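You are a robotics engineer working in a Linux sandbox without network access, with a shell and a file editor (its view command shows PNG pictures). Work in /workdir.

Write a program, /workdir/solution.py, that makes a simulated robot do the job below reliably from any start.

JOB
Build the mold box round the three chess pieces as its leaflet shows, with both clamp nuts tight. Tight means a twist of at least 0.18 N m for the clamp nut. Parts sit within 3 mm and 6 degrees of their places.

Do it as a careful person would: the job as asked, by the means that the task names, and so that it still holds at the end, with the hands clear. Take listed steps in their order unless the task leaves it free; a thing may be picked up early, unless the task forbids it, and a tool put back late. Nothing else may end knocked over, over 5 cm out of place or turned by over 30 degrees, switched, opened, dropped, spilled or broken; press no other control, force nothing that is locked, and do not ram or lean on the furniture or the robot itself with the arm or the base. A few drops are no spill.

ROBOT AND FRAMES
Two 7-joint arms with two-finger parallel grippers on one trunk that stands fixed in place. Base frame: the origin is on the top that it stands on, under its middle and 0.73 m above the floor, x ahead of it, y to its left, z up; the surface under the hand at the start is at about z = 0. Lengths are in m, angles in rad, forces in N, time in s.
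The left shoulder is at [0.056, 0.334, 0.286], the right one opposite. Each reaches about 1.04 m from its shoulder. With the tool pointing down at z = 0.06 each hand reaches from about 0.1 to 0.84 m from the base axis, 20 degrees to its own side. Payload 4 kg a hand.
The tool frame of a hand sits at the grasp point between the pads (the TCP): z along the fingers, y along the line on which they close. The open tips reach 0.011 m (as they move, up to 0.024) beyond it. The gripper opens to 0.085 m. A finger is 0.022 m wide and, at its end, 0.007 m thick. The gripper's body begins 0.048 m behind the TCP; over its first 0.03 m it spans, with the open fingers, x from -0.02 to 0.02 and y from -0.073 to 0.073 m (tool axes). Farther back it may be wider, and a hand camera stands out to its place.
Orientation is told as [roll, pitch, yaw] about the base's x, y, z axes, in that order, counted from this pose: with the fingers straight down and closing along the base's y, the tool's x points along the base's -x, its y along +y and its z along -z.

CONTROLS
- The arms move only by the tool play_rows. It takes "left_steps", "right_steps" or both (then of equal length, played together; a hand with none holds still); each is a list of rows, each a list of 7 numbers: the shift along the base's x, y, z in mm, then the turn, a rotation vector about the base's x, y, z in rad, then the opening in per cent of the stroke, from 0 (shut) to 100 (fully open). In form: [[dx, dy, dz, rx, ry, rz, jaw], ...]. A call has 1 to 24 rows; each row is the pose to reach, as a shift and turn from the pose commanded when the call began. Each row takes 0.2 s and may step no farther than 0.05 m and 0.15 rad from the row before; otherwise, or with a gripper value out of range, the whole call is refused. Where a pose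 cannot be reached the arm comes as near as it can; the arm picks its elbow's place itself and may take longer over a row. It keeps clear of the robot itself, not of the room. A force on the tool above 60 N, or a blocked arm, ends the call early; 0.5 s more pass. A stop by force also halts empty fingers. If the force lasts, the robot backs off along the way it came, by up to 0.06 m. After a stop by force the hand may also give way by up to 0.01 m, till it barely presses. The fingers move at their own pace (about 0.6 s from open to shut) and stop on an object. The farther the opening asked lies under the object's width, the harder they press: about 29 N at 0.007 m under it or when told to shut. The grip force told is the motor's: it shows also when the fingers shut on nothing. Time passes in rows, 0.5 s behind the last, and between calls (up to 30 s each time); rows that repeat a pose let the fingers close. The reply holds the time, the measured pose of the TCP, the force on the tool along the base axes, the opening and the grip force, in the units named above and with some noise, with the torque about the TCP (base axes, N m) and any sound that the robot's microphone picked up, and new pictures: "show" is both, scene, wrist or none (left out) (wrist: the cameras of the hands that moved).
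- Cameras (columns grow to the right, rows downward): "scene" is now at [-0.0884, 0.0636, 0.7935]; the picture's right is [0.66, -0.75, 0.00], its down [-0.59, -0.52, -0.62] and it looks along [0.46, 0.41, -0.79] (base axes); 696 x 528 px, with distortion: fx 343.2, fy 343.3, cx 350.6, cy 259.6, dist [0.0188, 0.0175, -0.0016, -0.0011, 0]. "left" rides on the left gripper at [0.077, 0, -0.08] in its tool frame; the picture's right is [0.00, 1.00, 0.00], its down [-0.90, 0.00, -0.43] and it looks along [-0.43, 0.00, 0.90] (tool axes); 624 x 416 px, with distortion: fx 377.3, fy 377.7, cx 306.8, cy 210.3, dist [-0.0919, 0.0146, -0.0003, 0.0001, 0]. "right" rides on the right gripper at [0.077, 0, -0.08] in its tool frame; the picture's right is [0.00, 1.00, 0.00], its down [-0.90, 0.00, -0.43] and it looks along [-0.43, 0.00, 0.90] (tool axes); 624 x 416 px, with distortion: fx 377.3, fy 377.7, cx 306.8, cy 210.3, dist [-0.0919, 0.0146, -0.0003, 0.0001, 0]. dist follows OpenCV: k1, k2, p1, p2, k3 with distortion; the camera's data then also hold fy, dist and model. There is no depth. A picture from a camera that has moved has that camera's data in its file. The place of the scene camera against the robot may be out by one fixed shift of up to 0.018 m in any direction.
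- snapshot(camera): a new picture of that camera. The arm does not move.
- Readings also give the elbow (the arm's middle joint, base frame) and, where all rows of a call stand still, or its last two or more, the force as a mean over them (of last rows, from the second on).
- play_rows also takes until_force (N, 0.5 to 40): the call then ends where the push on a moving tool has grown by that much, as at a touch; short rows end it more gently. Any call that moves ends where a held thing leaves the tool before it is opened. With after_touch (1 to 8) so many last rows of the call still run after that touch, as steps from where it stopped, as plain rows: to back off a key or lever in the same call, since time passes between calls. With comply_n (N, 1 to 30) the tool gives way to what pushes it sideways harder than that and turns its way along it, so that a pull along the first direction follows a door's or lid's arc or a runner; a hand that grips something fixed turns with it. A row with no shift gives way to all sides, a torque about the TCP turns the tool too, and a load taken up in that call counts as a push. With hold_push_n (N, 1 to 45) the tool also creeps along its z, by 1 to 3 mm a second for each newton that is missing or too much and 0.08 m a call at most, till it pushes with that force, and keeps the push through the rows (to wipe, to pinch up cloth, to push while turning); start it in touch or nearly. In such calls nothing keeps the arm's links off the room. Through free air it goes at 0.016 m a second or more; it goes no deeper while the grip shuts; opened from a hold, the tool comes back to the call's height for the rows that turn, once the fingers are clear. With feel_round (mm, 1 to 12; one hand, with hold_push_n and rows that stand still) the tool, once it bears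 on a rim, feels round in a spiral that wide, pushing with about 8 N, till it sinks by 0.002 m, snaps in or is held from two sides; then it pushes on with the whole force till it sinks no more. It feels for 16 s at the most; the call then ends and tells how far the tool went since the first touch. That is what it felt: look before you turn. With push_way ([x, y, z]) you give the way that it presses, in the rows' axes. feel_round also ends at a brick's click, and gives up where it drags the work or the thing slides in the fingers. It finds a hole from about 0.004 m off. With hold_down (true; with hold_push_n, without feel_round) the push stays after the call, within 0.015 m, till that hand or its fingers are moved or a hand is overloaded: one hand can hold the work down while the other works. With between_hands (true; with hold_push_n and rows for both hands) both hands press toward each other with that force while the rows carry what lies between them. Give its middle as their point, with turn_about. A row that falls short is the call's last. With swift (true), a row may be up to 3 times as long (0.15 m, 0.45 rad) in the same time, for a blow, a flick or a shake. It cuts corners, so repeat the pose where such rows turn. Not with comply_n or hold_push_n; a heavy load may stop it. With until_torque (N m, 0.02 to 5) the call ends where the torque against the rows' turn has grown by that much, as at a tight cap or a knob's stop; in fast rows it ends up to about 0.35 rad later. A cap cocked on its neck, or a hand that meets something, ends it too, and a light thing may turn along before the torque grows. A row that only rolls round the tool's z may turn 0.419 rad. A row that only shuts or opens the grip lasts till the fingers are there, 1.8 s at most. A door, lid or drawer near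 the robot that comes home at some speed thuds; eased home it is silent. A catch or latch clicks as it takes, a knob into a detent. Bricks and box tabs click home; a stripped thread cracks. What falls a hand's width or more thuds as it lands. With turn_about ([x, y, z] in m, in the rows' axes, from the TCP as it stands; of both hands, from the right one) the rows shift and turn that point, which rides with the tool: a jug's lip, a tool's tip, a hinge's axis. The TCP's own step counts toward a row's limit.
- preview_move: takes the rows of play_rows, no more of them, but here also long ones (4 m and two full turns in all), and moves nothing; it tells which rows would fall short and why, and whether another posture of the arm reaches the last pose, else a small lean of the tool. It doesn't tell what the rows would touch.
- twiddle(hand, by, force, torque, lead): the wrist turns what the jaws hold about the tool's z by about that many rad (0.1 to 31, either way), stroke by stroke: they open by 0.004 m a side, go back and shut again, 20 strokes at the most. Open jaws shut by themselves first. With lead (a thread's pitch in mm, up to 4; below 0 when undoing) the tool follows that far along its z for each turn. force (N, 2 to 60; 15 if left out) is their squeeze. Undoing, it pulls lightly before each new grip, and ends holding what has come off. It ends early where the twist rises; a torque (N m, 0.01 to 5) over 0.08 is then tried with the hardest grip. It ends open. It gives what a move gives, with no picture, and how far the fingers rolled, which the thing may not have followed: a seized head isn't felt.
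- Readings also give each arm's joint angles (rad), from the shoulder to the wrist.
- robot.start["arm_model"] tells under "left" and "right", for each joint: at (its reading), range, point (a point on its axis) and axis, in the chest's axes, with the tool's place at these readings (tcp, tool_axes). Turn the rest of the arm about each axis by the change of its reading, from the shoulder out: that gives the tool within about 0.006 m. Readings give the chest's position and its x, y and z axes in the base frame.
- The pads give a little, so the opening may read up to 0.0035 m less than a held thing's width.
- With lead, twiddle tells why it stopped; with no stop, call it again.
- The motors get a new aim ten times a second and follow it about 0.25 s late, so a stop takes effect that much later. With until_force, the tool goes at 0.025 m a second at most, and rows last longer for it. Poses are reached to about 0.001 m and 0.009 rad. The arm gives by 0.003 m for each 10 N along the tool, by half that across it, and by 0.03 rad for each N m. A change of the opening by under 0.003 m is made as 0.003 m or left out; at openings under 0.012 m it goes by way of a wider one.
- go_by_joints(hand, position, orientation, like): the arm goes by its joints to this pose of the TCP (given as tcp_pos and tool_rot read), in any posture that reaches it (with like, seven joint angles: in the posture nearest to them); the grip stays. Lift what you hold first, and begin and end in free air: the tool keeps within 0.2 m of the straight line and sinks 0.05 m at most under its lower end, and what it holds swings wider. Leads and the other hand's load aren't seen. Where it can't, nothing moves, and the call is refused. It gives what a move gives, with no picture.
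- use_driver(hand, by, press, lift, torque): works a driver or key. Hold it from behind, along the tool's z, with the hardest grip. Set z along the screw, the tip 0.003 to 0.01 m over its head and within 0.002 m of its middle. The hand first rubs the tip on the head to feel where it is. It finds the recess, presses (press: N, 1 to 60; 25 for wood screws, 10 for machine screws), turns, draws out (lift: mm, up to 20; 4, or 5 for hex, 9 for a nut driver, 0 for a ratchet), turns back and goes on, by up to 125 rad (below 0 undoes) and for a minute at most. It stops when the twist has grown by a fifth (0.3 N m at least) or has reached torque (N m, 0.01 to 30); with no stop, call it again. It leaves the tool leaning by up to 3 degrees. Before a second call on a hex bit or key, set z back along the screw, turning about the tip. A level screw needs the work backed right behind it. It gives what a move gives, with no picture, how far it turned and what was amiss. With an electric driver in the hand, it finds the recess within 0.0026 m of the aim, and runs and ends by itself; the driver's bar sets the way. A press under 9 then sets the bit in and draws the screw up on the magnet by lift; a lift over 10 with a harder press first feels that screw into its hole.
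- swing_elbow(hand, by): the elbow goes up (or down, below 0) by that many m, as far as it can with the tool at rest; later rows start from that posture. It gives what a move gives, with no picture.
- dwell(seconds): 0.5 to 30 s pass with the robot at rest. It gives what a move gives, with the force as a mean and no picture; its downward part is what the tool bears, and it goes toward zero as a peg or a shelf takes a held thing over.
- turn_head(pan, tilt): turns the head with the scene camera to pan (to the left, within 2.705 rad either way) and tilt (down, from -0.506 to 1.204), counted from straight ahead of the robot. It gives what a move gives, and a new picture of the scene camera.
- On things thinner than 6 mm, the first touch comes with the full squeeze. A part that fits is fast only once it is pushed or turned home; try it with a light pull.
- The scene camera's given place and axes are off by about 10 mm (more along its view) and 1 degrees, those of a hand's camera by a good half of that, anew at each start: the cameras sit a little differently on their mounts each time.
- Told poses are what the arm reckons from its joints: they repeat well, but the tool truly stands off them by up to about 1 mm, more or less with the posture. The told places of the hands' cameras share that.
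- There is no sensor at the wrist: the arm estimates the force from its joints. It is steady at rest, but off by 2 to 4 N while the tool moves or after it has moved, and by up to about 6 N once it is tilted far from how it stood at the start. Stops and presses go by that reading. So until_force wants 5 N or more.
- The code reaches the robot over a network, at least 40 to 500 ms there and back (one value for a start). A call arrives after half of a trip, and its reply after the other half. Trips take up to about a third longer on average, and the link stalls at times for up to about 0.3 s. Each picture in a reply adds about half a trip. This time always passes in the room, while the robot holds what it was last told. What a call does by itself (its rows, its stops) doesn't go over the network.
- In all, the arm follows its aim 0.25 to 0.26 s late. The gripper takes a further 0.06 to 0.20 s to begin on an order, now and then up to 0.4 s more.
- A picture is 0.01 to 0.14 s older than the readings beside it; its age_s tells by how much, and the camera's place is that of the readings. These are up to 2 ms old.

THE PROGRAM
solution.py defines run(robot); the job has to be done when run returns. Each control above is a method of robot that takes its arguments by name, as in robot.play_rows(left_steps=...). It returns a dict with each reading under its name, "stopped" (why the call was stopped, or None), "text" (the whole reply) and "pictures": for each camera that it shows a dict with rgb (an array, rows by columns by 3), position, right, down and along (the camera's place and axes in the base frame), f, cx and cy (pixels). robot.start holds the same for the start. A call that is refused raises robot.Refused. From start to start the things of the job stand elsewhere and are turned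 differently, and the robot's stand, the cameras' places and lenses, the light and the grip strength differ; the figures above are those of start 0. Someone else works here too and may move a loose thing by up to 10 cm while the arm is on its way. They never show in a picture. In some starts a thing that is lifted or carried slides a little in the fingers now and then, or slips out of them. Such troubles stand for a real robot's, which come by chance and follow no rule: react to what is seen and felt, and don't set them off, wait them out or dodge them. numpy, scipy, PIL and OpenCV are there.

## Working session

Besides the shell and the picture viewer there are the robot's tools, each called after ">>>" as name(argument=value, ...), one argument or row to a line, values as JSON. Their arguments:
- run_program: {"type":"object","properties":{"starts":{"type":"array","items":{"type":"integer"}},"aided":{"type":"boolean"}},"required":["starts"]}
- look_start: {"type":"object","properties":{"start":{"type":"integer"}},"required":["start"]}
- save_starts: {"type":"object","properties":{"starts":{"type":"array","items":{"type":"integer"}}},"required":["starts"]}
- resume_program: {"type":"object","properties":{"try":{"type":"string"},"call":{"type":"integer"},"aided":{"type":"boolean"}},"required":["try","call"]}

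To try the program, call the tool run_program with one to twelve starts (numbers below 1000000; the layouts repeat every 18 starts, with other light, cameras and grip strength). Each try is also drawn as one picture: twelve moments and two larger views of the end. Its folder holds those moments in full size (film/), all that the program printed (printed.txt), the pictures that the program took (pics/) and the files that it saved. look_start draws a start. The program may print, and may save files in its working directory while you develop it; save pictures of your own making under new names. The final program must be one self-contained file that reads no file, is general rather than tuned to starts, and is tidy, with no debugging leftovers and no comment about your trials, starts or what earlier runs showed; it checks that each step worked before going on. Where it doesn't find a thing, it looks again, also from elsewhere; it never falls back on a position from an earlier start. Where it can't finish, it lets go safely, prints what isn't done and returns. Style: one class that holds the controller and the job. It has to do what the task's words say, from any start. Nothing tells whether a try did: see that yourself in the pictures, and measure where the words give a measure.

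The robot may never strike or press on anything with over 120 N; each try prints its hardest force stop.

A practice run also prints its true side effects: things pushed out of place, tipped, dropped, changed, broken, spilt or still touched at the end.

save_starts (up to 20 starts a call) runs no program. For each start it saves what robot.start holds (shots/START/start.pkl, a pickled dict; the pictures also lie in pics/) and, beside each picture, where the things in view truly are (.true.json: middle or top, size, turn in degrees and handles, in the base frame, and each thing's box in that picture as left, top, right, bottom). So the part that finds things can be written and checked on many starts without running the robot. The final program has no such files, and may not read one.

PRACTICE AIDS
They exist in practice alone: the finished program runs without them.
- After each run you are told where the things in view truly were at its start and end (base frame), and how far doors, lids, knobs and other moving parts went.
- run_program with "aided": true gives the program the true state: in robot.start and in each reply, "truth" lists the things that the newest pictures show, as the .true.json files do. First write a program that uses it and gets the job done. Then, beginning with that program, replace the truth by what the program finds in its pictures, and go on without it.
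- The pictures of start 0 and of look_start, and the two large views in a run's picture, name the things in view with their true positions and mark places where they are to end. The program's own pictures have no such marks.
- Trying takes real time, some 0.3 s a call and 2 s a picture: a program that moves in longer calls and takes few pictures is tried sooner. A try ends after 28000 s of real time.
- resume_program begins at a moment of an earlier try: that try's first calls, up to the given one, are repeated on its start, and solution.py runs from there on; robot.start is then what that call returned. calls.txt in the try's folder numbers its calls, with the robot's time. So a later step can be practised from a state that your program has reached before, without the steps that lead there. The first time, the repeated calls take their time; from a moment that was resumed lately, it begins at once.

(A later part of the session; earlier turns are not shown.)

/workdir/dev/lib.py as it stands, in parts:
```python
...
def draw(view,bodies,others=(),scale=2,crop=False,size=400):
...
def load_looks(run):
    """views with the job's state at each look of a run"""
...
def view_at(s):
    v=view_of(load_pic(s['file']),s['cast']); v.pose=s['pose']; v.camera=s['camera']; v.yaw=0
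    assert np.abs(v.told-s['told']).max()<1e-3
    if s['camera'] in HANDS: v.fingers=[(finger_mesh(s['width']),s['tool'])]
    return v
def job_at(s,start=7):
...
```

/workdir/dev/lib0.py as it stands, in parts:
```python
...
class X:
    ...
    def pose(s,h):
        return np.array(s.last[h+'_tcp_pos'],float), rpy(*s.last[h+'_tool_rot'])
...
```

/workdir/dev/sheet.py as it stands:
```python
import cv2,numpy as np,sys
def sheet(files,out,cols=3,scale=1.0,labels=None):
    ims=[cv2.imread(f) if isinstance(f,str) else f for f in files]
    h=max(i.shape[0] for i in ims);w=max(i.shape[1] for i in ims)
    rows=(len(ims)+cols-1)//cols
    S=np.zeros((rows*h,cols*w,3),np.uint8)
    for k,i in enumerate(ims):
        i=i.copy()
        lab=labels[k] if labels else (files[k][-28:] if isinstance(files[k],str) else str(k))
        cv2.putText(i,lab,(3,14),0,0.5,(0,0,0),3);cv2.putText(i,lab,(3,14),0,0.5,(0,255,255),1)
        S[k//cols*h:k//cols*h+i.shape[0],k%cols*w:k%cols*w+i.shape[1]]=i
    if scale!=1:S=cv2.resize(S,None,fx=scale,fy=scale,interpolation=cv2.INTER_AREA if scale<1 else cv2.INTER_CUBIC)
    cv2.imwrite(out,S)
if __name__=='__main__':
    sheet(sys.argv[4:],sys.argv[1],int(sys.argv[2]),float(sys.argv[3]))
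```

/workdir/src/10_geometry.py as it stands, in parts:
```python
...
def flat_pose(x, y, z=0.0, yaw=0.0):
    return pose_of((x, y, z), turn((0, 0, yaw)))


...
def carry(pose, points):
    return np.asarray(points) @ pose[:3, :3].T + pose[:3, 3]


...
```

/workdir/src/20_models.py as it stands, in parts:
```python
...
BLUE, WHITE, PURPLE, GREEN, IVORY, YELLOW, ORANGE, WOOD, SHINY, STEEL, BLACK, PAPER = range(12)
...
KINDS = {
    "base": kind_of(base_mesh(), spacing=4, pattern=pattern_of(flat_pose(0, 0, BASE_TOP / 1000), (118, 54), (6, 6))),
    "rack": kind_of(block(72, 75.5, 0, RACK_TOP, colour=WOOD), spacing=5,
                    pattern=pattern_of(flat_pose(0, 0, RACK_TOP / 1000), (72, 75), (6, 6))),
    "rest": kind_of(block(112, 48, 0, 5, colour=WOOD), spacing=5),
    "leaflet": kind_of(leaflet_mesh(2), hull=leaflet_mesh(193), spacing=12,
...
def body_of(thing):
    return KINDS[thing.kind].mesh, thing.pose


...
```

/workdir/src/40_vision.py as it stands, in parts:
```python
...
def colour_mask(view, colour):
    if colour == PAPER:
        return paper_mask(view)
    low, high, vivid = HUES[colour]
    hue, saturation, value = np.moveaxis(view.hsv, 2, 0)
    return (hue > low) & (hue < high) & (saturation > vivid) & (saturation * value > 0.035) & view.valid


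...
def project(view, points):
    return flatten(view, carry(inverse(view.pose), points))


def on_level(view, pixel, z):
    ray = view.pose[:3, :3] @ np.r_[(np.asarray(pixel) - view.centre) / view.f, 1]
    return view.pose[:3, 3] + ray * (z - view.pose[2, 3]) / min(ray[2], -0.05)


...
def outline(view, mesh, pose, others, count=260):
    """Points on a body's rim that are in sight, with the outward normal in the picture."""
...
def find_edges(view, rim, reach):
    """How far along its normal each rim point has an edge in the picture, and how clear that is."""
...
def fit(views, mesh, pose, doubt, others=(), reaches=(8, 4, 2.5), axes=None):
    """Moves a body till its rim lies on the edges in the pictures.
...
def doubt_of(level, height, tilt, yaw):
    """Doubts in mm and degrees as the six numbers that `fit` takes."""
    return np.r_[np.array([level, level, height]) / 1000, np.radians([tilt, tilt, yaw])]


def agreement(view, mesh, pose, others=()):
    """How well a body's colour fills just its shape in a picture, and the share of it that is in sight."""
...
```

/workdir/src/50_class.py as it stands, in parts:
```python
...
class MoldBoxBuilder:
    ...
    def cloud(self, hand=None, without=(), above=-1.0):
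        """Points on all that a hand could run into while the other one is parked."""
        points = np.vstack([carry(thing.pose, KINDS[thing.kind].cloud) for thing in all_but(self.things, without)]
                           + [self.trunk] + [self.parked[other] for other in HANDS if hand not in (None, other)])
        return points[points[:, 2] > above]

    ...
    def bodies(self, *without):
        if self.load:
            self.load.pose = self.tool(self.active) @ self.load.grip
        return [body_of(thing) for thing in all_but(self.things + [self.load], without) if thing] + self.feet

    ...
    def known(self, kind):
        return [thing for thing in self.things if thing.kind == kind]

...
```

```bash
cd /workdir; cat src/40_vision.py | sed -n 1,493p
```

```text
# ----------------------------------------------------------------------------
# Vision. A body is a pair (mesh, pose); a view is a picture without distortion.
# ----------------------------------------------------------------------------

# The mix of red, green and blue that falls off at the rim of each colour.
EDGE_KEYS = {BLUE: (-1, 0, 1), WHITE: (1, 0, 0), PURPLE: (0.8, -1, 0.2), GREEN: (-0.5, 1, -0.5),
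             IVORY: (1, 0, -1), YELLOW: (1, 0, -1), ORANGE: (1, -0.5, -0.5), WOOD: (1, 0, -1),
             PAPER: (0.2, 0.2, 0.2), SHINY: (0, 0, 0)}
# Least hue, greatest hue and least saturation.
HUES = {BLUE: (205, 240, 0.3), PURPLE: (246, 290, 0.22), GREEN: (105, 160, 0.2), IVORY: (32, 58, 0.12),
        YELLOW: (32, 58, 0.16), ORANGE: (15, 44, 0.62), WOOD: (18, 45, 0.2)}
WOOD_HUE = 39.5         # up to this hue, what lies on wood can't be told from it
# BLENDS[a, b]: a thing of colour a can't be made out next to one of colour b; the last column is the table.
BLENDS = np.eye(PAPER + 1, PAPER + 2, dtype=bool)
BLENDS[:, [STEEL, BLACK, PAPER]] = True
BLENDS[np.ix_([IVORY, YELLOW, WOOD], [IVORY, YELLOW, ORANGE, WOOD])] = BLENDS[ORANGE, YELLOW] = True


def colour_cast(rgb):
    """The commonest near-grey of a picture, as a share of its green."""
    pixels = cv2.blur(rgb.astype("f4"), (5, 5))[::4, ::4].reshape(-1, 3)
    pixels = pixels[(pixels.min(1) > 35) & (pixels.max(1) < 240)]
    casts, cast = np.log(pixels / pixels[:, 1:2]), np.zeros(3)
    for radius in (0.22, 0.12, 0.07, 0.05, 0.04):
        near = casts[np.linalg.norm(casts - cast, axis=1) < radius]
        if len(near) > 50:
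            cast = np.median(near, axis=0)
    return np.exp(cast)


def view_of(picture, cast):
    height, width = picture["rgb"].shape[:2]
    f, border = picture["f"], np.array([28, 18])
    lens = np.array([[f, 0, picture["cx"]], [0, picture.get("fy", f), picture["cy"]], [0, 0, 1]])
    centre = lens[:2, 2] + border
    u, v = cv2.initUndistortRectifyMap(
        lens, np.array(picture.get("dist", np.zeros(5)), float), None,
        np.array([[f, 0, centre[0]], [0, f, centre[1]], [0, 0, 1]]),
        (width + 2 * border[0], height + 2 * border[1]), cv2.CV_32FC1)
    rgb = cv2.remap((picture["rgb"] / cast).astype("f4"), u, v, cv2.INTER_CUBIC, borderMode=cv2.BORDER_REPLICATE)
    axes = np.array([picture["right"], picture["down"], picture["along"]]).T
    told = pose_of(picture["position"], Rotation.from_matrix(axes).as_matrix())
    hsv = cv2.cvtColor(cv2.GaussianBlur(np.maximum(rgb, 0), (0, 0), 0.9) / 255, cv2.COLOR_RGB2HSV)
    return SimpleNamespace(rgb=rgb, hsv=hsv, f=f, centre=centre, told=told, pose=told, fingers=[],
                           valid=(u > 1) & (u < width - 2) & (v > 1) & (v < height - 2))


def grown(mask, pixels):
    return cv2.dilate(mask.astype("u1"), np.ones((2 * pixels + 1,) * 2)) > 0


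def paper_mask(view):
    """Where a picture is bright and has print on it."""
    grey = view.rgb.mean(2)
    blank = cv2.morphologyEx(grey, cv2.MORPH_CLOSE, np.ones((7, 7)))
    bright = blank > 1.35 * np.percentile(grey[view.valid], 30)
    printed = grown(bright & (grey < 0.7 * blank), 14) & bright & (view.hsv[..., 1] < 0.3)
    return ~grown(~grown(printed, 8), 8) & view.valid


def colour_mask(view, colour):
    if colour == PAPER:
        return paper_mask(view)
    low, high, vivid = HUES[colour]
    hue, saturation, value = np.moveaxis(view.hsv, 2, 0)
    return (hue > low) & (hue < high) & (saturation > vivid) & (saturation * value > 0.035) & view.valid


def flatten(view, points):
    """Pixels of points in the camera's frame."""
    return points[..., :2] / np.maximum(points[..., 2:], 1e-3) * view.f + view.centre


def project(view, points):
    return flatten(view, carry(inverse(view.pose), points))


def on_level(view, pixel, z):
    ray = view.pose[:3, :3] @ np.r_[(np.asarray(pixel) - view.centre) / view.f, 1]
    return view.pose[:3, 3] + ray * (z - view.pose[2, 3]) / min(ray[2], -0.05)


def sample(image, pixels):
    grid = pixels.astype("f4")
    return cv2.remap(image.astype("f4", copy=False), grid[..., 0], grid[..., 1], cv2.INTER_LINEAR)


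def front_faces(view, bodies):
    """The triangles that face the camera, in its frame, and their colours."""
    corners = np.concatenate([carry(inverse(view.pose) @ pose, mesh.points)[mesh.faces] for mesh, pose in bodies])
    front = np.linalg.det(corners) < -1e-14
    return corners[front], np.concatenate([mesh.colours for mesh, _ in bodies])[front]


def first_hit(view, corners, pixels):
    """For each pixel the nearest triangle (or -1) and its depth."""
    flat = flatten(view, corners)
    near = np.flatnonzero(((flat.max(1) >= pixels.min(0)) & (flat.min(1) <= pixels.max(0))).all(1)
                          | (corners[..., 2].min(1) < 0.001))
    if not len(near):
        return np.full(len(pixels), -1), np.full(len(pixels), np.inf)
    rays = np.c_[(pixels - view.centre) / view.f, np.ones(len(pixels))].astype("f4")
    maps = np.linalg.inv(corners[near]).astype("f4")
    a, b, c = (rays @ maps[:, :, k].T for k in range(3))
    nearness = (a + b + c) * ((a >= 0) & (b >= 0) & (c >= 0))
    best = nearness.max(1)
    return np.where(best > 0, near[nearness.argmax(1)], -1), 1 / np.maximum(best, 1e-6)


def silhouette(view, bodies):
    mask = np.zeros(view.valid.shape, "u1")
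    if bodies:
        corners = front_faces(view, bodies)[0]
        corners = corners[corners[..., 2].min(1) > 0.01]
        for triangle in np.round(flatten(view, corners) * 8).astype("i4"):
            cv2.fillConvexPoly(mask, triangle, 1, shift=3)
    return mask > 0


def outline(view, mesh, pose, others, count=260):
    """Points on a body's rim that are in sight, with the outward normal in the picture."""
    points = carry(inverse(view.pose) @ pose, mesh.points)
    front = np.linalg.det(points[mesh.faces]) < 0
    a, b, face, other = mesh.edges.T
    rim = (front[face] != front[other]) & (np.minimum(points[a, 2], points[b, 2]) > 0.03)
    rim &= np.isin(mesh.colours[face], list(EDGE_KEYS))
    a, b, colour = np.where(front[face], a, b)[rim], np.where(front[face], b, a)[rim], mesh.colours[face[rim]]
    run = flatten(view, points[b]) - flatten(view, points[a])
    length = np.hypot(*run.T) + 1e-9
    spacing = np.clip(length.sum() / (3 * count), 1.5, 5.0)
    along = np.arange(spacing / 2, length.sum(), spacing)
    k = np.searchsorted(np.cumsum(length), along)
    t = 1 + (along - np.cumsum(length)[k]) / length[k]
    t = (t * points[a[k], 2] / (t * points[a[k], 2] + (1 - t) * points[b[k], 2]))[:, None]
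    spots = points[a[k]] * (1 - t) + points[b[k]] * t
    pixels = flatten(view, spots)
    inside = ((pixels > 5) & (pixels < np.array(view.valid.shape[::-1]) - 6)).all(1)
    k, spots, pixels = k[inside], spots[inside], pixels[inside]
    normals, seen = np.c_[-run[k, 1], run[k, 0]] / length[k, None], np.ones(len(k), bool)
    if len(k):
        corners, colours = front_faces(view, [(mesh, pose)] + others + view.fingers)
        colours = np.r_[colours, -1]
        seen = first_hit(view, corners, pixels + 0.05 * normals)[1] > spots[:, 2] - 0.001
        for offset in (-2, -1, 1, 3):
            beside = pixels + offset * normals
            there = colours[first_hit(view, corners, beside)[0]]
            seen &= there == colour[k] if offset < 0 else ~BLENDS[colour[k], there]
            seen &= view.valid[beside[:, 1].astype(int), beside[:, 0].astype(int)]
    return SimpleNamespace(points=carry(inverse(pose) @ view.pose, spots[seen]), pixels=pixels[seen],
                           normals=normals[seen], colours=colour[k][seen])


def find_edges(view, rim, reach):
    """How far along its normal each rim point has an edge in the picture, and how clear that is."""
    steps = np.arange(-reach - 1.5, reach + 1.51, 0.5)
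    lines = rim.pixels[:, None] + steps[:, None] * rim.normals[:, None]
    sideways = (rim.normals[:, ::-1] * [1, -1])[:, None]
    profiles = np.mean([sample(view.rgb, lines + side * sideways) for side in (-1.2, 0, 1.2)], axis=0)
    profiles = (profiles[:, 1:] + profiles[:, :-1]) / 2
    key = np.einsum("nsc,nc->ns", profiles, np.array([EDGE_KEYS[colour] for colour in rim.colours]))
    light = np.where(rim.colours[:, None] == PAPER, 1, profiles.sum(2) + 1)
    # This is nought where only the shading changes.
    drop = (key[:, :-3] * light[:, 3:] - key[:, 3:] * light[:, :-3]) / light.mean(1, keepdims=True)
    change = np.linalg.norm(profiles[:, :-3] - profiles[:, 3:], axis=2) / 2
    drop = np.where(rim.colours[:, None] == SHINY, change, drop)
    before, here, after, offsets = drop[:, :-2], drop[:, 1:-1], drop[:, 2:], steps[3:-3]
    peaks = np.where((here >= before) & (here > after), here, 0)
    best = np.arange(len(key)), (peaks * np.exp(-0.5 * (offsets / reach) ** 2)).argmax(1)
    bend = np.minimum(before[best] - 2 * here[best] + after[best], -1e-6)
    offset = offsets[best[1]] + np.clip(0.25 * (before[best] - after[best]) / bend, -0.25, 0.25)
    return offset, np.clip((peaks[best] - 3) / 8, 0, 1)


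def fit(views, mesh, pose, doubt, others=(), reaches=(8, 4, 2.5), axes=None):
    """Moves a body till its rim lies on the edges in the pictures.

    doubt: how far it may be from `pose` (three shifts and three turns, about the pose `axes`).
    The result's support is the share of the rim that the pictures bear out; its firmness is
    that share among the edges that hold the body in the level direction where it is least.
    """
    axes = pose_of(pose[:3, 3]) if axes is None else axes
    local, state = inverse(axes) @ pose, np.zeros(7)
    scale = np.r_[doubt, 0.25]
    result = nothing = SimpleNamespace(pose=pose, support=0.0, firmness=0.0, count=0, miss=np.inf)
    for reach in reaches:
        rows, offsets, weights = [], [], []
        for view in views:
            rim = outline(view, mesh, result.pose, list(others))
            if len(rim.pixels):
                offset, weight = find_edges(view, rim, reach)
                seen = carry(inverse(view.pose) @ result.pose, rim.points)
                pull = np.c_[rim.normals, -(rim.normals * seen[:, :2]).sum(1) / seen[:, 2]] * view.f / seen[:, 2:]
                pull = pull @ (view.pose[:3, :3].T @ axes[:3, :3])
                lever = carry(inverse(axes) @ result.pose, rim.points) - state[:3]
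                rows.append(np.c_[pull, np.cross(lever, pull), rim.colours != WHITE])
                offsets.append(offset - state[6] * (rim.colours != WHITE))
                weights.append(weight)
        if sum(map(len, rows)) < 12:
            return nothing
        rows, offsets, weights = np.vstack(rows) * scale, np.concatenate(offsets), np.concatenate(weights)
        trust, step = min(1.0, 60 / len(rows)) / 0.3 ** 2, np.zeros(7)
        for width in np.geomspace(reach, max(0.5, reach / 5), 5):
            robust = trust * weights / (1 + ((offsets - rows @ step) / width) ** 2) ** 2
            step = np.linalg.solve((rows.T * robust) @ rows + np.eye(7), (rows.T * robust) @ offsets - state / scale)
        state = state + step * scale
        misses = np.abs(offsets - rows @ step)
        borne, level = (misses < 1.0) & (weights > 0.2), rows[:, :2] / scale[:2]
        shares = np.linalg.solve(level.T @ level + np.eye(2), level[borne].T @ level[borne])
        result = SimpleNamespace(pose=axes @ nudge(state[:6]) @ local, count=len(rows), support=borne.mean(),
                                 firmness=np.linalg.eigvals(shares).real.min(),
                                 miss=np.mean(np.where(weights > 0.2, np.minimum(misses, 2), 2)))
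    return result


def doubt_of(level, height, tilt, yaw):
    """Doubts in mm and degrees as the six numbers that `fit` takes."""
    return np.r_[np.array([level, level, height]) / 1000, np.radians([tilt, tilt, yaw])]


def agreement(view, mesh, pose, others=()):
    """How well a body's colour fills just its shape in a picture, and the share of it that is in sight."""
    points = carry(inverse(view.pose) @ pose, mesh.points)
    if points[:, 2].max() < 0.05:
        return 0.0, 0.0
    size = np.array(view.valid.shape[::-1])
    flat = np.clip(flatten(view, points), -size, 2 * size)
    step = max(np.sqrt(np.ptp(flat, axis=0).prod() / 900), 1)
    grid = np.dstack(np.meshgrid(*(np.arange(low - 3 * step, high + 3 * step, step)
                                   for low, high in zip(flat.min(0), flat.max(0)))))
    pixels, own = grid.reshape(-1, 2), front_faces(view, [(mesh, pose)])[0]
    shape = first_hit(view, own, pixels)[0] >= 0
    corners, colours = front_faces(view, [(mesh, pose)] + list(others) + view.fingers)
    hit = first_hit(view, corners, pixels)[0]
    colour, there = mesh.colours[0], np.r_[colours, -1][hit]
    valid = sample(view.valid, grid).ravel() > 0.9
    mine = (hit >= 0) & (hit < len(own)) & (there == colour) & valid
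    round_it = grown(shape.reshape(grid.shape[:2]), 3).ravel() & ~mine & ~BLENDS[colour, there] & valid
    coloured = sample(colour_mask(view, colour), grid).ravel() > 0.5
    return ((coloured & mine).sum() / max((mine | coloured & round_it).sum(), 1),
            mine.sum() / max(shape.sum(), 1))


def search(views, kind, others=()):
    """The level pose at which a kind's pattern agrees best with the pictures, and how well (up to 1)."""
    pattern, fields, layers = kind.pattern, [], []
    for view in views:
        known = view.valid & ~silhouette(view, list(others) + view.fingers)
        fields.append(np.dstack([(2.0 * colour_mask(view, kind.colour) - 1) * known, known]).astype("f4"))
    xs, ys = np.arange(-0.3, 0.95, pattern.cell), np.arange(-1.1, 1.1, pattern.cell)
    for z in np.unique(pattern.points[:, 2]):
        ground = np.dstack(np.meshgrid(xs, ys, z))
        total = sum(sample(field, project(view, ground)) for view, field in zip(views, fields))
        layers.append((total[..., 0] / np.maximum(total[..., 1], 1), pattern.points[:, 2] == z))
    half = int(np.linalg.norm(pattern.points[:, :2], axis=1).max() / pattern.cell) + 1
    best = (None, -np.inf)
    for yaw in np.radians(np.arange(0, 180 if len(layers) == 1 else 360, 4)):
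        u, v = np.round(pattern.points @ turn((0, 0, yaw))[:2].T / pattern.cell).astype(int).T + half
        scores = 0
        for layer, rows in layers:
            kernel = np.zeros((2 * half + 1,) * 2, "f4")
            np.add.at(kernel, (v[rows], u[rows]), pattern.weights[rows])
            scores = scores + cv2.filter2D(layer, -1, kernel, borderType=cv2.BORDER_CONSTANT)
        row, column = np.unravel_index(scores.argmax(), scores.shape)
        if scores[row, column] > best[1]:
            best = (flat_pose(xs[column], ys[row], 0, yaw), scores[row, column])
    return best


def stray_mask(view, colour, bodies):
    """Where a picture has a colour that the bodies don't account for."""
    wood = [body for body in bodies if body[0].colours[0] == WOOD]
    alike = [body for body in bodies if BLENDS[colour, body[0].colours[0]] and body[0].colours[0] != WOOD]
    mask = colour_mask(view, colour) & ~grown(silhouette(view, alike + view.fingers), 3)
    if BLENDS[colour, WOOD]:
        mask &= ~grown(silhouette(view, wood), 3) | (view.hsv[..., 0] > WOOD_HUE)
    return mask


def blobs(view, colour, bodies):
    """The middles of patches of a colour, of a part's size, that the bodies don't account for."""
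    mask = grown(~grown(~stray_mask(view, colour, bodies), 1), 1)
    stats, middles = cv2.connectedComponentsWithStats(mask.astype("u1"))[2:]
    found = []
    for area, middle in zip(stats[1:, cv2.CC_STAT_AREA], middles[1:]):
        distance = np.linalg.norm(on_level(view, middle, 0.02) - view.pose[:3, 3])
        if distance < 0.6 and 0.012 < np.sqrt(area) * distance / view.f < (0.07 if colour in SMALL_PARTS else 0.16):
            found.append(middle)
    return found


def turned_by_grooves(view, pose):
    """A post's pose, turned so that its grooves lie where the picture has them, and how plain that is."""
    patch = np.array([(x, y, 69) for x in (6.2, 7.2, 8.2) for y in (-1.5, 0, 1.5)]) / 1000
    turns = [pose @ flat_pose(0, 0, 0, k * np.pi / 2) for k in range(4)]
    top = np.median(sample(view.rgb, project(view, carry(pose, patch - [0.0072, 0, 0]))[None])[0], axis=0)
    unlike = np.array([np.linalg.norm(sample(view.rgb, project(view, carry(way, patch))[None])[0] - top, axis=1).mean()
                       for way in turns]) / (np.linalg.norm(top) + 1)
    pairs = np.log(unlike + 0.03) + np.log(np.roll(unlike, -1) + 0.03)
    return turns[pairs.argmax()], pairs.max() - np.sort(pairs)[-2]


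def has_bore(view, pose):
    """Whether the top of a nut at this pose is darker in its middle."""
    bore, ring = (np.median(sample(view.rgb, project(view, carry(pose, np.c_[circle(radius), np.full(32, 14)] / 1000))[None])
                            .sum(2)) for radius in (1.8, 8))
    return bore < 0.7 * ring


def recognise(view, pixel, names, z, others):
    """The upright small part that best explains the patch round a pixel, as (kind, pose), or None."""
    options = []
    for name in names:
        kind = KINDS[name]
        spot = on_level(view, pixel, z + kind.cloud[:, 2].mean())
        for yaw in (0, 0.52, 1.05) if name == "post" else (0,):
            doubt = doubt_of(8, 0.2, 0.05, 15 if name == "post" else 0.01)
            result = fit([view], kind.mesh, flat_pose(*spot[:2], z, yaw), doubt, others, (10, 5, 2.5))
            if name == "nut":
                result = fit([view], kind.face, result.pose, doubt, others, (4, 3, 2.5))
            score, seen = agreement(view, kind.mesh, result.pose, others)
            if score < 0.65 or result.support < 0.4:
                continue
            if name != "nut":
                options.append((score - 0.15 * result.miss, (name, result.pose) if seen > 0.6 else None))
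            elif seen > 0.6 and result.support > 0.65 and has_bore(view, result.pose):
                return name, result.pose
    return max(options, key=lambda option: option[0], default=(0, None))[1]


def adopt(part, view, kind, pose):
    """Takes over what a picture shows of a part. It is sure once a close look bears out an earlier one."""
    distance = np.linalg.norm(pose[:3, 3] - view.pose[:3, 3])
    part.sure = distance < 0.3 and apart(part.pose, pose) < 0.006
    if kind == "post":
        pose, plain = turned_by_grooves(view, pose)
        part.sure &= plain > 0.4
    part.kind, part.pose, part.seen_from = kind, pose, distance


def fit_into_patches(views, kind, spots, others):
    """A few unlike poses that put a part within its colour in all the pictures, sought at random from some spots."""
    random = np.random.default_rng(len(others))
    fields = [cv2.distanceTransform((~stray_mask(view, kind.colour, others)).astype("u1"), cv2.DIST_L2, 3).clip(0, 60)
              for view in views]
    points = np.vstack([random.choice(kind.cloud, 90), random.choice(kind.mesh.points, 30)]) - kind.middle

    def cost(middles, rotations):
        placed = middles[:, None] + points @ rotations.as_matrix().transpose(0, 2, 1)
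        outside = sum(np.log(sample(field - 60, project(view, placed)) / 3 + 21) for view, field in zip(views, fields))
        strayed = np.maximum(np.linalg.norm(middles - spots, axis=1) - 0.015 - kind.half.max() / 2, 0)
        return (outside + 1000 * np.maximum(-placed[..., 2], 0)).mean(1) + 200 * strayed

    middles, rotations = spots + random.normal(0, 0.005, spots.shape), Rotation.random(len(spots), random)
    costs = cost(middles, rotations)
    for spread in np.geomspace(1, 0.03, 240):
        steps = random.normal(0, spread, (len(spots), 6)) * (random.random((len(spots), 6)) < 0.5)
        trial = middles + 0.02 * steps[:, :3], Rotation.from_rotvec(0.6 * steps[:, 3:]) * rotations
        new = cost(*trial)
        better = new < costs
        if better.any():
            middles[better], rotations[better], costs[better] = trial[0][better], trial[1][better], new[better]
    poses = []
    for k in np.argsort(costs):
        pose = pose_of(middles[k], rotations[k].as_matrix()) @ pose_of(-kind.middle)
        if len(poses) < 3 and all(mismatch(kind, pose, other) > 0.005 for other in poses):
            poses.append(pose)
    return poses


def mismatch(kind, a, b):
    """How far a part's corners at one pose are from those at another, whichever way round it is counted."""
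    corners = kind.middle + kind.half * np.array(list(product((-1, 1), repeat=3)))
    return min(np.linalg.norm(carry(a @ way, corners) - carry(b, corners), axis=1).mean() for way in kind.spins)


def flat_nut(views, middle, others):
    """The pose of a nut that lies flat near a point, or None. Its boss is up where the pictures show that rim."""
    result = fit(views, KINDS["nut"].face, pose_of(middle - NUT_BODY), doubt_of(5, 5, 0.1, 0.1), others, (14, 8, 4, 2.5))
    over = turned_over(result.pose, NUT_BODY, (1, 0, 0))
    boss = np.mean([fit([view], NUT_BOSS, over, doubt_of(0.8, 0.8, 0.3, 0.3), others, (3, 2.5)).support
                    for view in views]) > 0.45
    bored = np.mean([has_bore(view, shifted(result.pose, 0.004 * boss * UP)) for view in views])
    return None if result.support < 0.55 or bored < 0.5 else over if boss else result.pose


def make_out(views, names, spots, others, guesses=()):
    """The part that best explains a patch seen from several sides, however it lies, as (kind, pose), or None."""
    others = [body for body in others if body[0].colours[0] != PAPER]
    options = []
    for name in names:
        kind = KINDS[name]
        poses = fit_into_patches(views, kind, spots, others)
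        poses += [turned_over(poses[0], kind.middle, (0, 1, 0), angle) for angle in (np.pi / 2, np.pi)]
        poses += [levelled(poses[0] @ pose_of(kind.middle)) @ pose_of(-kind.middle), *guesses]
        for pose in poses:
            flat = flat_nut(views, carry(pose, kind.middle), others) if name == "nut" else None
            if flat is not None:
                return name, grounded(kind, flat)
            for doubt, reaches in ((doubt_of(4, 4, 8, 8), (8, 4)), (doubt_of(2, 2, 4, 4), (4, 2.5))):
                result = fit(views, kind.mesh, pose, doubt, others, reaches, pose_of(carry(pose, kind.middle)))
                pose = result.pose
            filled = np.mean([agreement(view, kind.mesh, pose, others)[0] for view in views])
            if result.support > 0.4 and result.count > 60 and filled > 0.4 and height_of(kind, pose)[0] > -0.004:
                options.append((filled - result.miss, name, grounded(kind, pose)))
    return max(options, key=lambda option: option[0])[1:] if options else None


def in_sight(view, points, others):
    """Which of some points are in the picture and not hidden."""
    pixels, depths = project(view, points), carry(inverse(view.pose), points)[:, 2]
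    clear = first_hit(view, front_faces(view, others + view.fingers)[0], pixels)[1] > depths - 0.002
    return clear & (sample(view.valid, pixels[None])[0] > 0.9)


def shows_nothing(view, spots, colour, others):
    """Whether a picture plainly has nothing of a colour near some spots."""
    near = grown(stray_mask(view, colour, others), 10)
    return in_sight(view, spots, others).mean() > 0.7 and not sample(near, project(view, spots)[None]).any()


def shows_wall(view, wall, others):
    """Whether a wall's top edge is where it should be, or None where it is hidden."""
    kind = KINDS[wall.kind]
    points = carry(wall.pose, np.linspace(-0.85, 0.85, 21)[:, None] * [kind.half[0], 0, 0] + 2 * kind.middle)
    points = points[in_sight(view, points, others)]
    if len(points) < 9:
        return None
    depth = carry(inverse(view.pose), points)[:, 2].mean()
    orange = grown(colour_mask(view, ORANGE), int(np.ceil(0.0012 * view.f / depth)))
    return bool(sample(orange, project(view, points)[None]).mean() > 0.4)


def shows_part(view, part, others):
    """Whether a picture from close above bears out a loose part's pose, which is refined by it."""
    if "wall" in part.kind and not part.astray:
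        return shows_wall(view, part, others) is not False
    result = fit([view], face_of(part), part.pose, doubt_of(1.2, 0.3, 0.1, 1), others, (6, 3, 2.5),
                 pose_of(middle_of(part)))
    if result.support > 0.6:
        part.pose = grounded(KINDS[part.kind], result.pose)
    return result.support > (0.3 if part.astray else 0.4) or result.count < 30


def fit_rack(views, pose, others):
    """The rack and the walls in it, or nothing. Of its four ways round, one has the walls on the orange."""
    walls = [thing_of(kind, flat_pose(0, y / 1000, RACK_FLOOR / 1000)) for kind, y in RACK_SLOTS]
    wood, orange, options = KINDS["rack"].mesh, mesh_on(np.eye(4), walls), []
    for k in range(4):
        rack = pose @ flat_pose(0, 0, 0, k * np.pi / 2)
        for reaches in ((10, 5), (4, 2.5)):
            result = fit(views, wood, rack, doubt_of(8, 0.3, 0.1, 4), others + [(orange, rack)], reaches)
            rack = result.pose
        if result.support > 0.5:
            options.append((sum((silhouette(view, [(orange, rack)]) * view.valid
                                 * (2 * colour_mask(view, ORANGE) - 1)).sum() for view in views), rack))
    if not options:
        return []
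    rack = max(options, key=lambda option: option[0])[1]
    result = fit(views, orange, rack, doubt_of(3, 0.3, 0.1, 1), others + [(wood, rack)], (6, 4, 2.5))
    rack = levelled(result.pose if result.support > 0.5 else rack, 0)
    return [thing_of("rack", rack)] + [thing_of(wall.kind, rack @ wall.pose) for wall in walls]


def fit_frame(views, pose, others):
    kind = KINDS["frame"]
    result = fit(views, kind.mesh, shifted(pose, 0.012 * UP), doubt_of(8, 5, 6, 4), others, (12, 8, 4, 2.5))
    return [thing_of("frame", grounded(kind, result.pose))] if result.support > 0.5 else []


def solve_mounts(sightings, guess):
    """The base's pose and each camera's true pose on its told one, and the error that is left.

    sightings: (hand, the camera's told pose, the base's pose as that camera saw it).
    """
    hands = sorted({hand for hand, _, _ in sightings})
    corners = np.c_[rectangle(0.1, 0.05), np.zeros(4)]

    def unpack(x):
        return (guess @ flat_pose(x[0], x[1], 0, x[2]),
                {hand: nudge(x[3 + 6 * k:9 + 6 * k]) for k, hand in enumerate(hands)})

    def errors(x):
        base, mounts = unpack(x)
        return np.array([carry(told @ mounts[hand] @ seen, corners) - carry(base, corners)
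                         for hand, told, seen in sightings])

    def residuals(x):
        return np.r_[errors(x).ravel() / 0.001, x[3:] / np.tile([0.006, 0.006, 0.01, 0.01, 0.01, 0.01], len(hands))]

    x = least_squares(residuals, np.zeros(3 + 6 * len(hands)), x_scale=0.01).x
    return (*unpack(x), np.linalg.norm(errors(x), axis=2).mean(1).max())
```

```bash
cd /workdir/dev; cat > t40.py <<'EOF'
from lib import *
def scores(view,pixel,others):
    out=[]
    for name in ('rook','bishop','pawn'):
        kind=KINDS[name]; spot=on_level(view,pixel,kind.cloud[:,2].mean())
        r=fit([view],kind.mesh,flat_pose(*spot[:2],0,0),doubt_of(8,0.2,0.05,0.01),others,(10,5,2.5))
        sc,seen=agreement(view,kind.mesh,r.pose,others); out.append((name,r.pose,r.support,r.miss,sc,seen,r.count))
    return out
if __name__=='__main__':
    L=load_looks('026_start39'); s=next(s for s in L if s['n']==84); J=job_at(s,39); v=view_at(s)
    b=J.known('bishop')[0]; o=J.bodies(b); ims=[]
    for name,pose,*r in scores(v,project(v,carry(b.pose,KINDS['bishop'].cloud.mean(0))),o):
        print(name,pose[:2,3],np.round(r,2)); ims.append(draw(v,[(KINDS[name].mesh,pose)],o,crop=True))
    ims.append(draw(v,[body_of(b)],o,crop=True))
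    m=colour_mask(v,IVORY); v2=SimpleNamespace(**vars(v)); v2.rgb=np.dstack([m*255.]*3); ims.append(draw(v2,[body_of(b)],o,crop=True))
    cv2.imwrite('../v/a.jpg',np.hstack(ims))
EOF
python3 t40.py
```

```text
rook [0.3077 0.2731] [  0.05   1.88   0.69   1.   150.  ]
bishop [0.3031 0.2732] [  0.41   1.23   0.92   1.   130.  ]
pawn [0.3006 0.2738] [  0.83   0.53   0.74   1.   110.  ]
```

View /workdir/v/a.jpg

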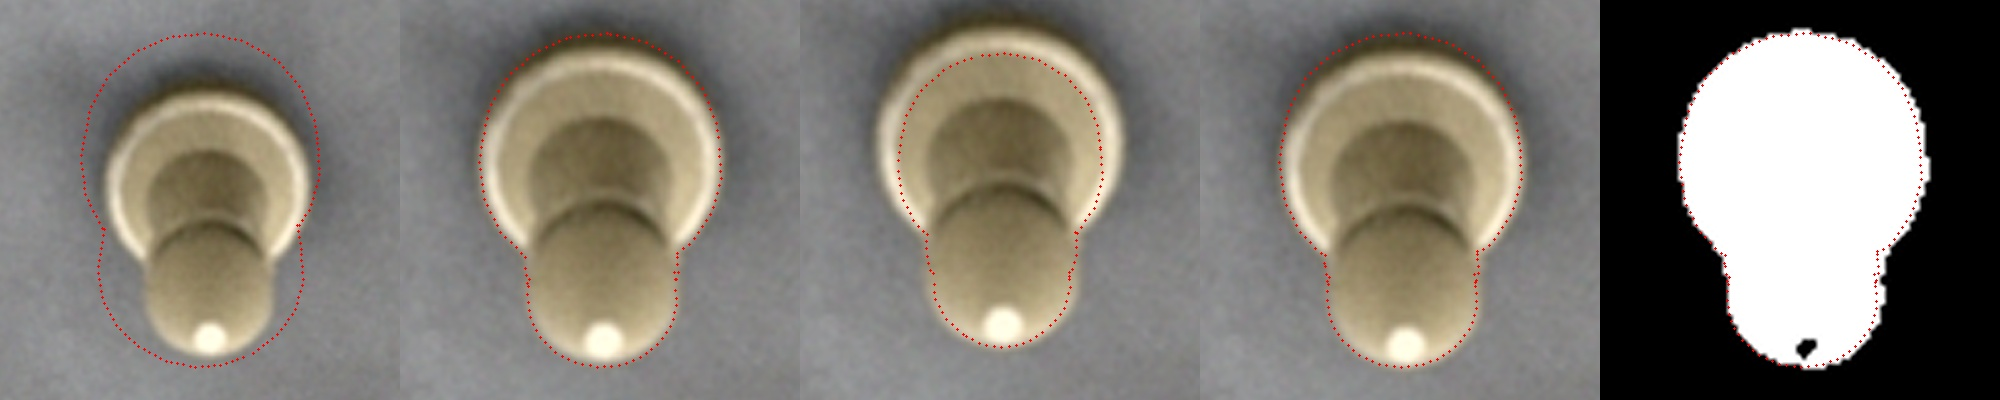

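```bash
cd /workdir/dev; cat > t41.py <<'EOF'
from lib import *
L=load_looks('026_start39'); s=next(s for s in L if s['n']==84); J=job_at(s,39); v=view_at(s)
b=J.known('bishop')[0]; o=J.bodies(b); k=KINDS['bishop']
for reaches in ((10,),(10,5),(10,5,2.5),(5,2.5),(2.5,),(10,5,2.5,2.5)):
    r=fit([v],k.mesh,b.pose,doubt_of(8,0.2,0.05,0.01),o,reaches); print(reaches,r.pose[:2,3],r.support,r.miss)
rim=outline(v,k.mesh,r.pose,o)
for reach in (2.5,5):
    off,w=find_edges(v,rim,reach); print(np.round(off[::4],1)); print(np.round(w[::4],1))
EOF
python3 t41.py
```

```text
(10,) [0.3017 0.2741] 0.2748091603053435 1.4643191956076016
(10, 5) [0.3009 0.2742] 0.4263565891472868 1.2085329801592832
(10, 5, 2.5) [0.3029 0.2732] 0.3953488372093023 1.2682064083893672
(5, 2.5) [0.3033 0.2731] 0.9 0.41711829441172393
(2.5,) [0.3034 0.2731] 0.8702290076335878 0.4774714826512511
(10, 5, 2.5, 2.5) [0.3033 0.2731] 0.921875 0.4251331347979082
[ 0.2  0.3  0.5  0.4  0.9  1.2  1.2  0.6  0.3  0.   0.1  0.1  1.2  1.1  0.4  1.4  0.6  0.6  0.6  1.1  0.2  0.3  0.4 -0.3 -1.5 -1.   0.4 -0.  -0.4  0.   0.5  0. ]
[1.  1.  1.  1.  1.  0.9 0.8 0.9 1.  1.  1.  1.  0.6 0.7 0.9 1.  1.  0.8 0.9 0.7 1.  1.  1.  1.  1.  1.  0.8 1.  1.  1.  1.  1. ]
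[ 0.2  0.3  0.5  0.4  0.9 -3.8 -4.5  0.6  0.3  0.   0.1  0.1 -3.3 -3.4 -3.   1.4 -3.3 -3.5 -4.2 -3.8  0.2  0.3  0.4 -0.3 -1.5 -1.   0.4 -0.  -0.4  0.   0.5  0. ]
[1.  1.  1.  1.  1.  1.  1.  0.9 0.9 0.8 1.  1.  1.  1.  1.  1.  1.  1.  1.  1.  1.  1.  1.  1.  1.  1.  0.7 1.  1.  1.  1.  1. ]
```

```bash
cd /workdir; g(){ echo "== $1"; grep -m1 -B$3 -A$4 "$2" runs/026_start$1/printed.txt | grep -v "travel\|unwind\|  sits.*None" | cut -c1-190; }; g 36 "not where it was" 6 12; g 43 "not where it was" 6 12; g 44 "did not close" 7 12; g 49 "did not close" 7 12
```

```text
== 36
[ 82 t241 c31 w237] plan bishop [0.204 0.128] 1.41 left lean 10/10 w18 -> base [0.365 0.436 0.011] tilt 0
[ 85 t251 c32 w247] measure bishop True [202.9 129.6  -0. ] [ 0. -0.  0.] err [-1.1  0.6 -0.5] yaw 50 tilt 0
[ 85 t251 c34 w250] approached bishop [0.203 0.13 ] 1.37 left lean 10/10 w18 -> base [0.365 0.436 0.011] tilt 0
[ 88 t259 c34 w257]   shows bishop False [0. 0. 0.] err [ -5.1 -84.4  -0.5] yaw 50 tilt 0
[ 88 t259 c34 w257]   forget bishop [ 0.203  0.13  -0.   ]
[ 88 t259 c34 w257] TROUBLE RuntimeError('the bishop is not where it was')
the bishop is not where it was
[ 92 t268 c34 w265]   track base True [365.1 437.9   0. ] [  0.    0.  -92.2] err [ 0.1 -0.1 -0.5] yaw -0 tilt 0
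[ 92 t268 c34 w265] inspected
[100 t285 c35 w282] SETTLE bishop [208.  214.2   0.2] [  0.4   0.4 -11.5]  err [ 0.   0.2 -0.5] yaw 39 tilt 0
[100 t285 c35 w282] examined ['bishop'] [0.208 0.212 0.02 ]
[100 t285 c35 w282] sought bishop
[100 t285 c41 w287] plan bishop [0.208 0.214] 2.32 left lean 20/20 w18 -> base [0.365 0.436 0.011] tilt 0
== 43
[102 t266 c28 w248] plan rook [ 0.156 -0.149] 0.61 left lean 0/0 w27 -> base [0.385 0.054 0.011] tilt 0
[104 t274 c29 w256] measure rook True [ 155.5 -151.8   -0. ] [-0.  0.  0.] err [ 0.5 -0.8 -1.5] yaw -108 tilt 0
[104 t274 c29 w256] approached rook [ 0.155 -0.152] 0.56 left lean 0/0 w27 -> base [0.385 0.054 0.011] tilt 0
[107 t280 c29 w262]   shows rook False [0. 0. 0.] err [26.5 60.2 -1.5] yaw -108 tilt 0
[107 t280 c29 w262]   forget rook [ 0.155 -0.152 -0.   ]
[107 t280 c29 w262] TROUBLE RuntimeError('the rook is not where it was')
the rook is not where it was
[110 t285 c29 w266]   track base True [378.7  15.8   0. ] [   0.     0.  -100.4] err [ 0.7  0.8 -0.5] yaw -0 tilt 0
[110 t285 c29 w266] inspected
[110 t285 c31 w269] plan rook [0.226 0.074] 1.05 left lean 0/0 w27 -> base [0.386 0.054 0.011] tilt 0
[112 t290 c31 w274]   forget rook [0.226 0.074 0.   ]
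[112 t290 c31 w274] measure rook False [226.3  74.1   0. ] [-0.  0.  0.] err [ 97.3 286.1  -1.5] yaw -108 tilt 0
[112 t290 c31 w274] approached NONE
[112 t290 c31 w274] filled [('resin rook', array([ 269.1, -204.5,   25. ]), 0, [0.0, 0.049])]
== 44
[ 63 t192 c24 w172] sought rook
[ 63 t192 c26 w174] plan rook [0.221 0.063] 1.00 left lean 0/0 w27 -> base [0.375 0.095 0.011] tilt 0
[ 65 t198 c26 w179] measure rook True [220.9  63.1   0. ] [-0.  0.  0.] err [-35.1 294.1  -1.5] yaw 46 tilt 0
[ 65 t198 c28 w184] approached rook [0.221 0.063] 1.00 left lean 0/0 w27 -> base [0.375 0.095 0.011] tilt 0
[ 68 t207 c29 w191]   shows rook True [0. 0. 0.] err [-35.1 294.1  -1.5] yaw 46 tilt 0
[ 70 t212 c29 w194]   forget rook [0.221 0.063 0.   ]
[ 70 t212 c29 w194] TROUBLE RuntimeError('the fingers did not close on the rook')
the fingers did not close on the rook
[ 74 t219 c29 w200]   track base True [388.1  58.4   0. ] [  0.    0.  -70.1] err [ 0.1 -0.6 -0.5] yaw -0 tilt 0
[ 74 t219 c29 w200] inspected
[ 78 t225 c30 w207] sought rook
[ 78 t225 c31 w209] plan rook [ 0.255 -0.232] 0.78 left lean 0/0 w27 -> base [0.375 0.095 0.011] tilt 0
[ 81 t234 c31 w217] measure rook True [ 255.5 -231.1    0. ] [ 0. -0. -0.] err [-0.5 -0.1 -1.5] yaw 46 tilt 0
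[ 81 t234 c32 w217] approached rook [ 0.256 -0.231] 0.69 left lean 0/0 w27 -> base [0.375 0.095 0.011] tilt 0
[ 84 t241 c32 w222]   shows rook True [-0.  -0.4 -0. ] err [-0.5 -0.6 -1.5] yaw 46 tilt 0
== 49
[ 73 t258 c36 w251] filled [('resin rook', array([204.5, -65.3,  25. ]), 0, [0.0, 0.049])]
[ 73 t258 c38 w253] plan rook [0.179 0.39 ] 1.79 right lean 20/20 w27 -> base [0.312 0.397 0.011] tilt 0
[ 75 t263 c39 w257] measure rook True [179.5 390.1  -0. ] [-0.  0. -0.] err [-99.5 243.1  -1.5] yaw -0 tilt 0
[ 75 t263 c41 w259] approached rook [0.179 0.39 ] 1.78 right lean 20/20 w27 -> base [0.312 0.397 0.011] tilt 0
[ 78 t273 c41 w267]   shows rook True [0. 0. 0.] err [-99.5 243.1  -1.5] yaw -0 tilt 0
[ 80 t277 c41 w270]   forget rook [ 0.179  0.39  -0.   ]
[ 80 t277 c41 w270] TROUBLE RuntimeError('the fingers did not close on the rook')
the fingers did not close on the rook
[ 84 t284 c41 w276]   track base True [317.  358.3   0. ] [  0.    0.  -82.5] err [ 0.   1.3 -0.5] yaw 0 tilt 0
[ 84 t284 c41 w276] inspected
[102 t332 c42 w317] SETTLE rook [279.5 147.4   0.1] [-0.  -0.2 -8.4]  err [ 0.5  0.4 -1.5] yaw -8 tilt 0
```

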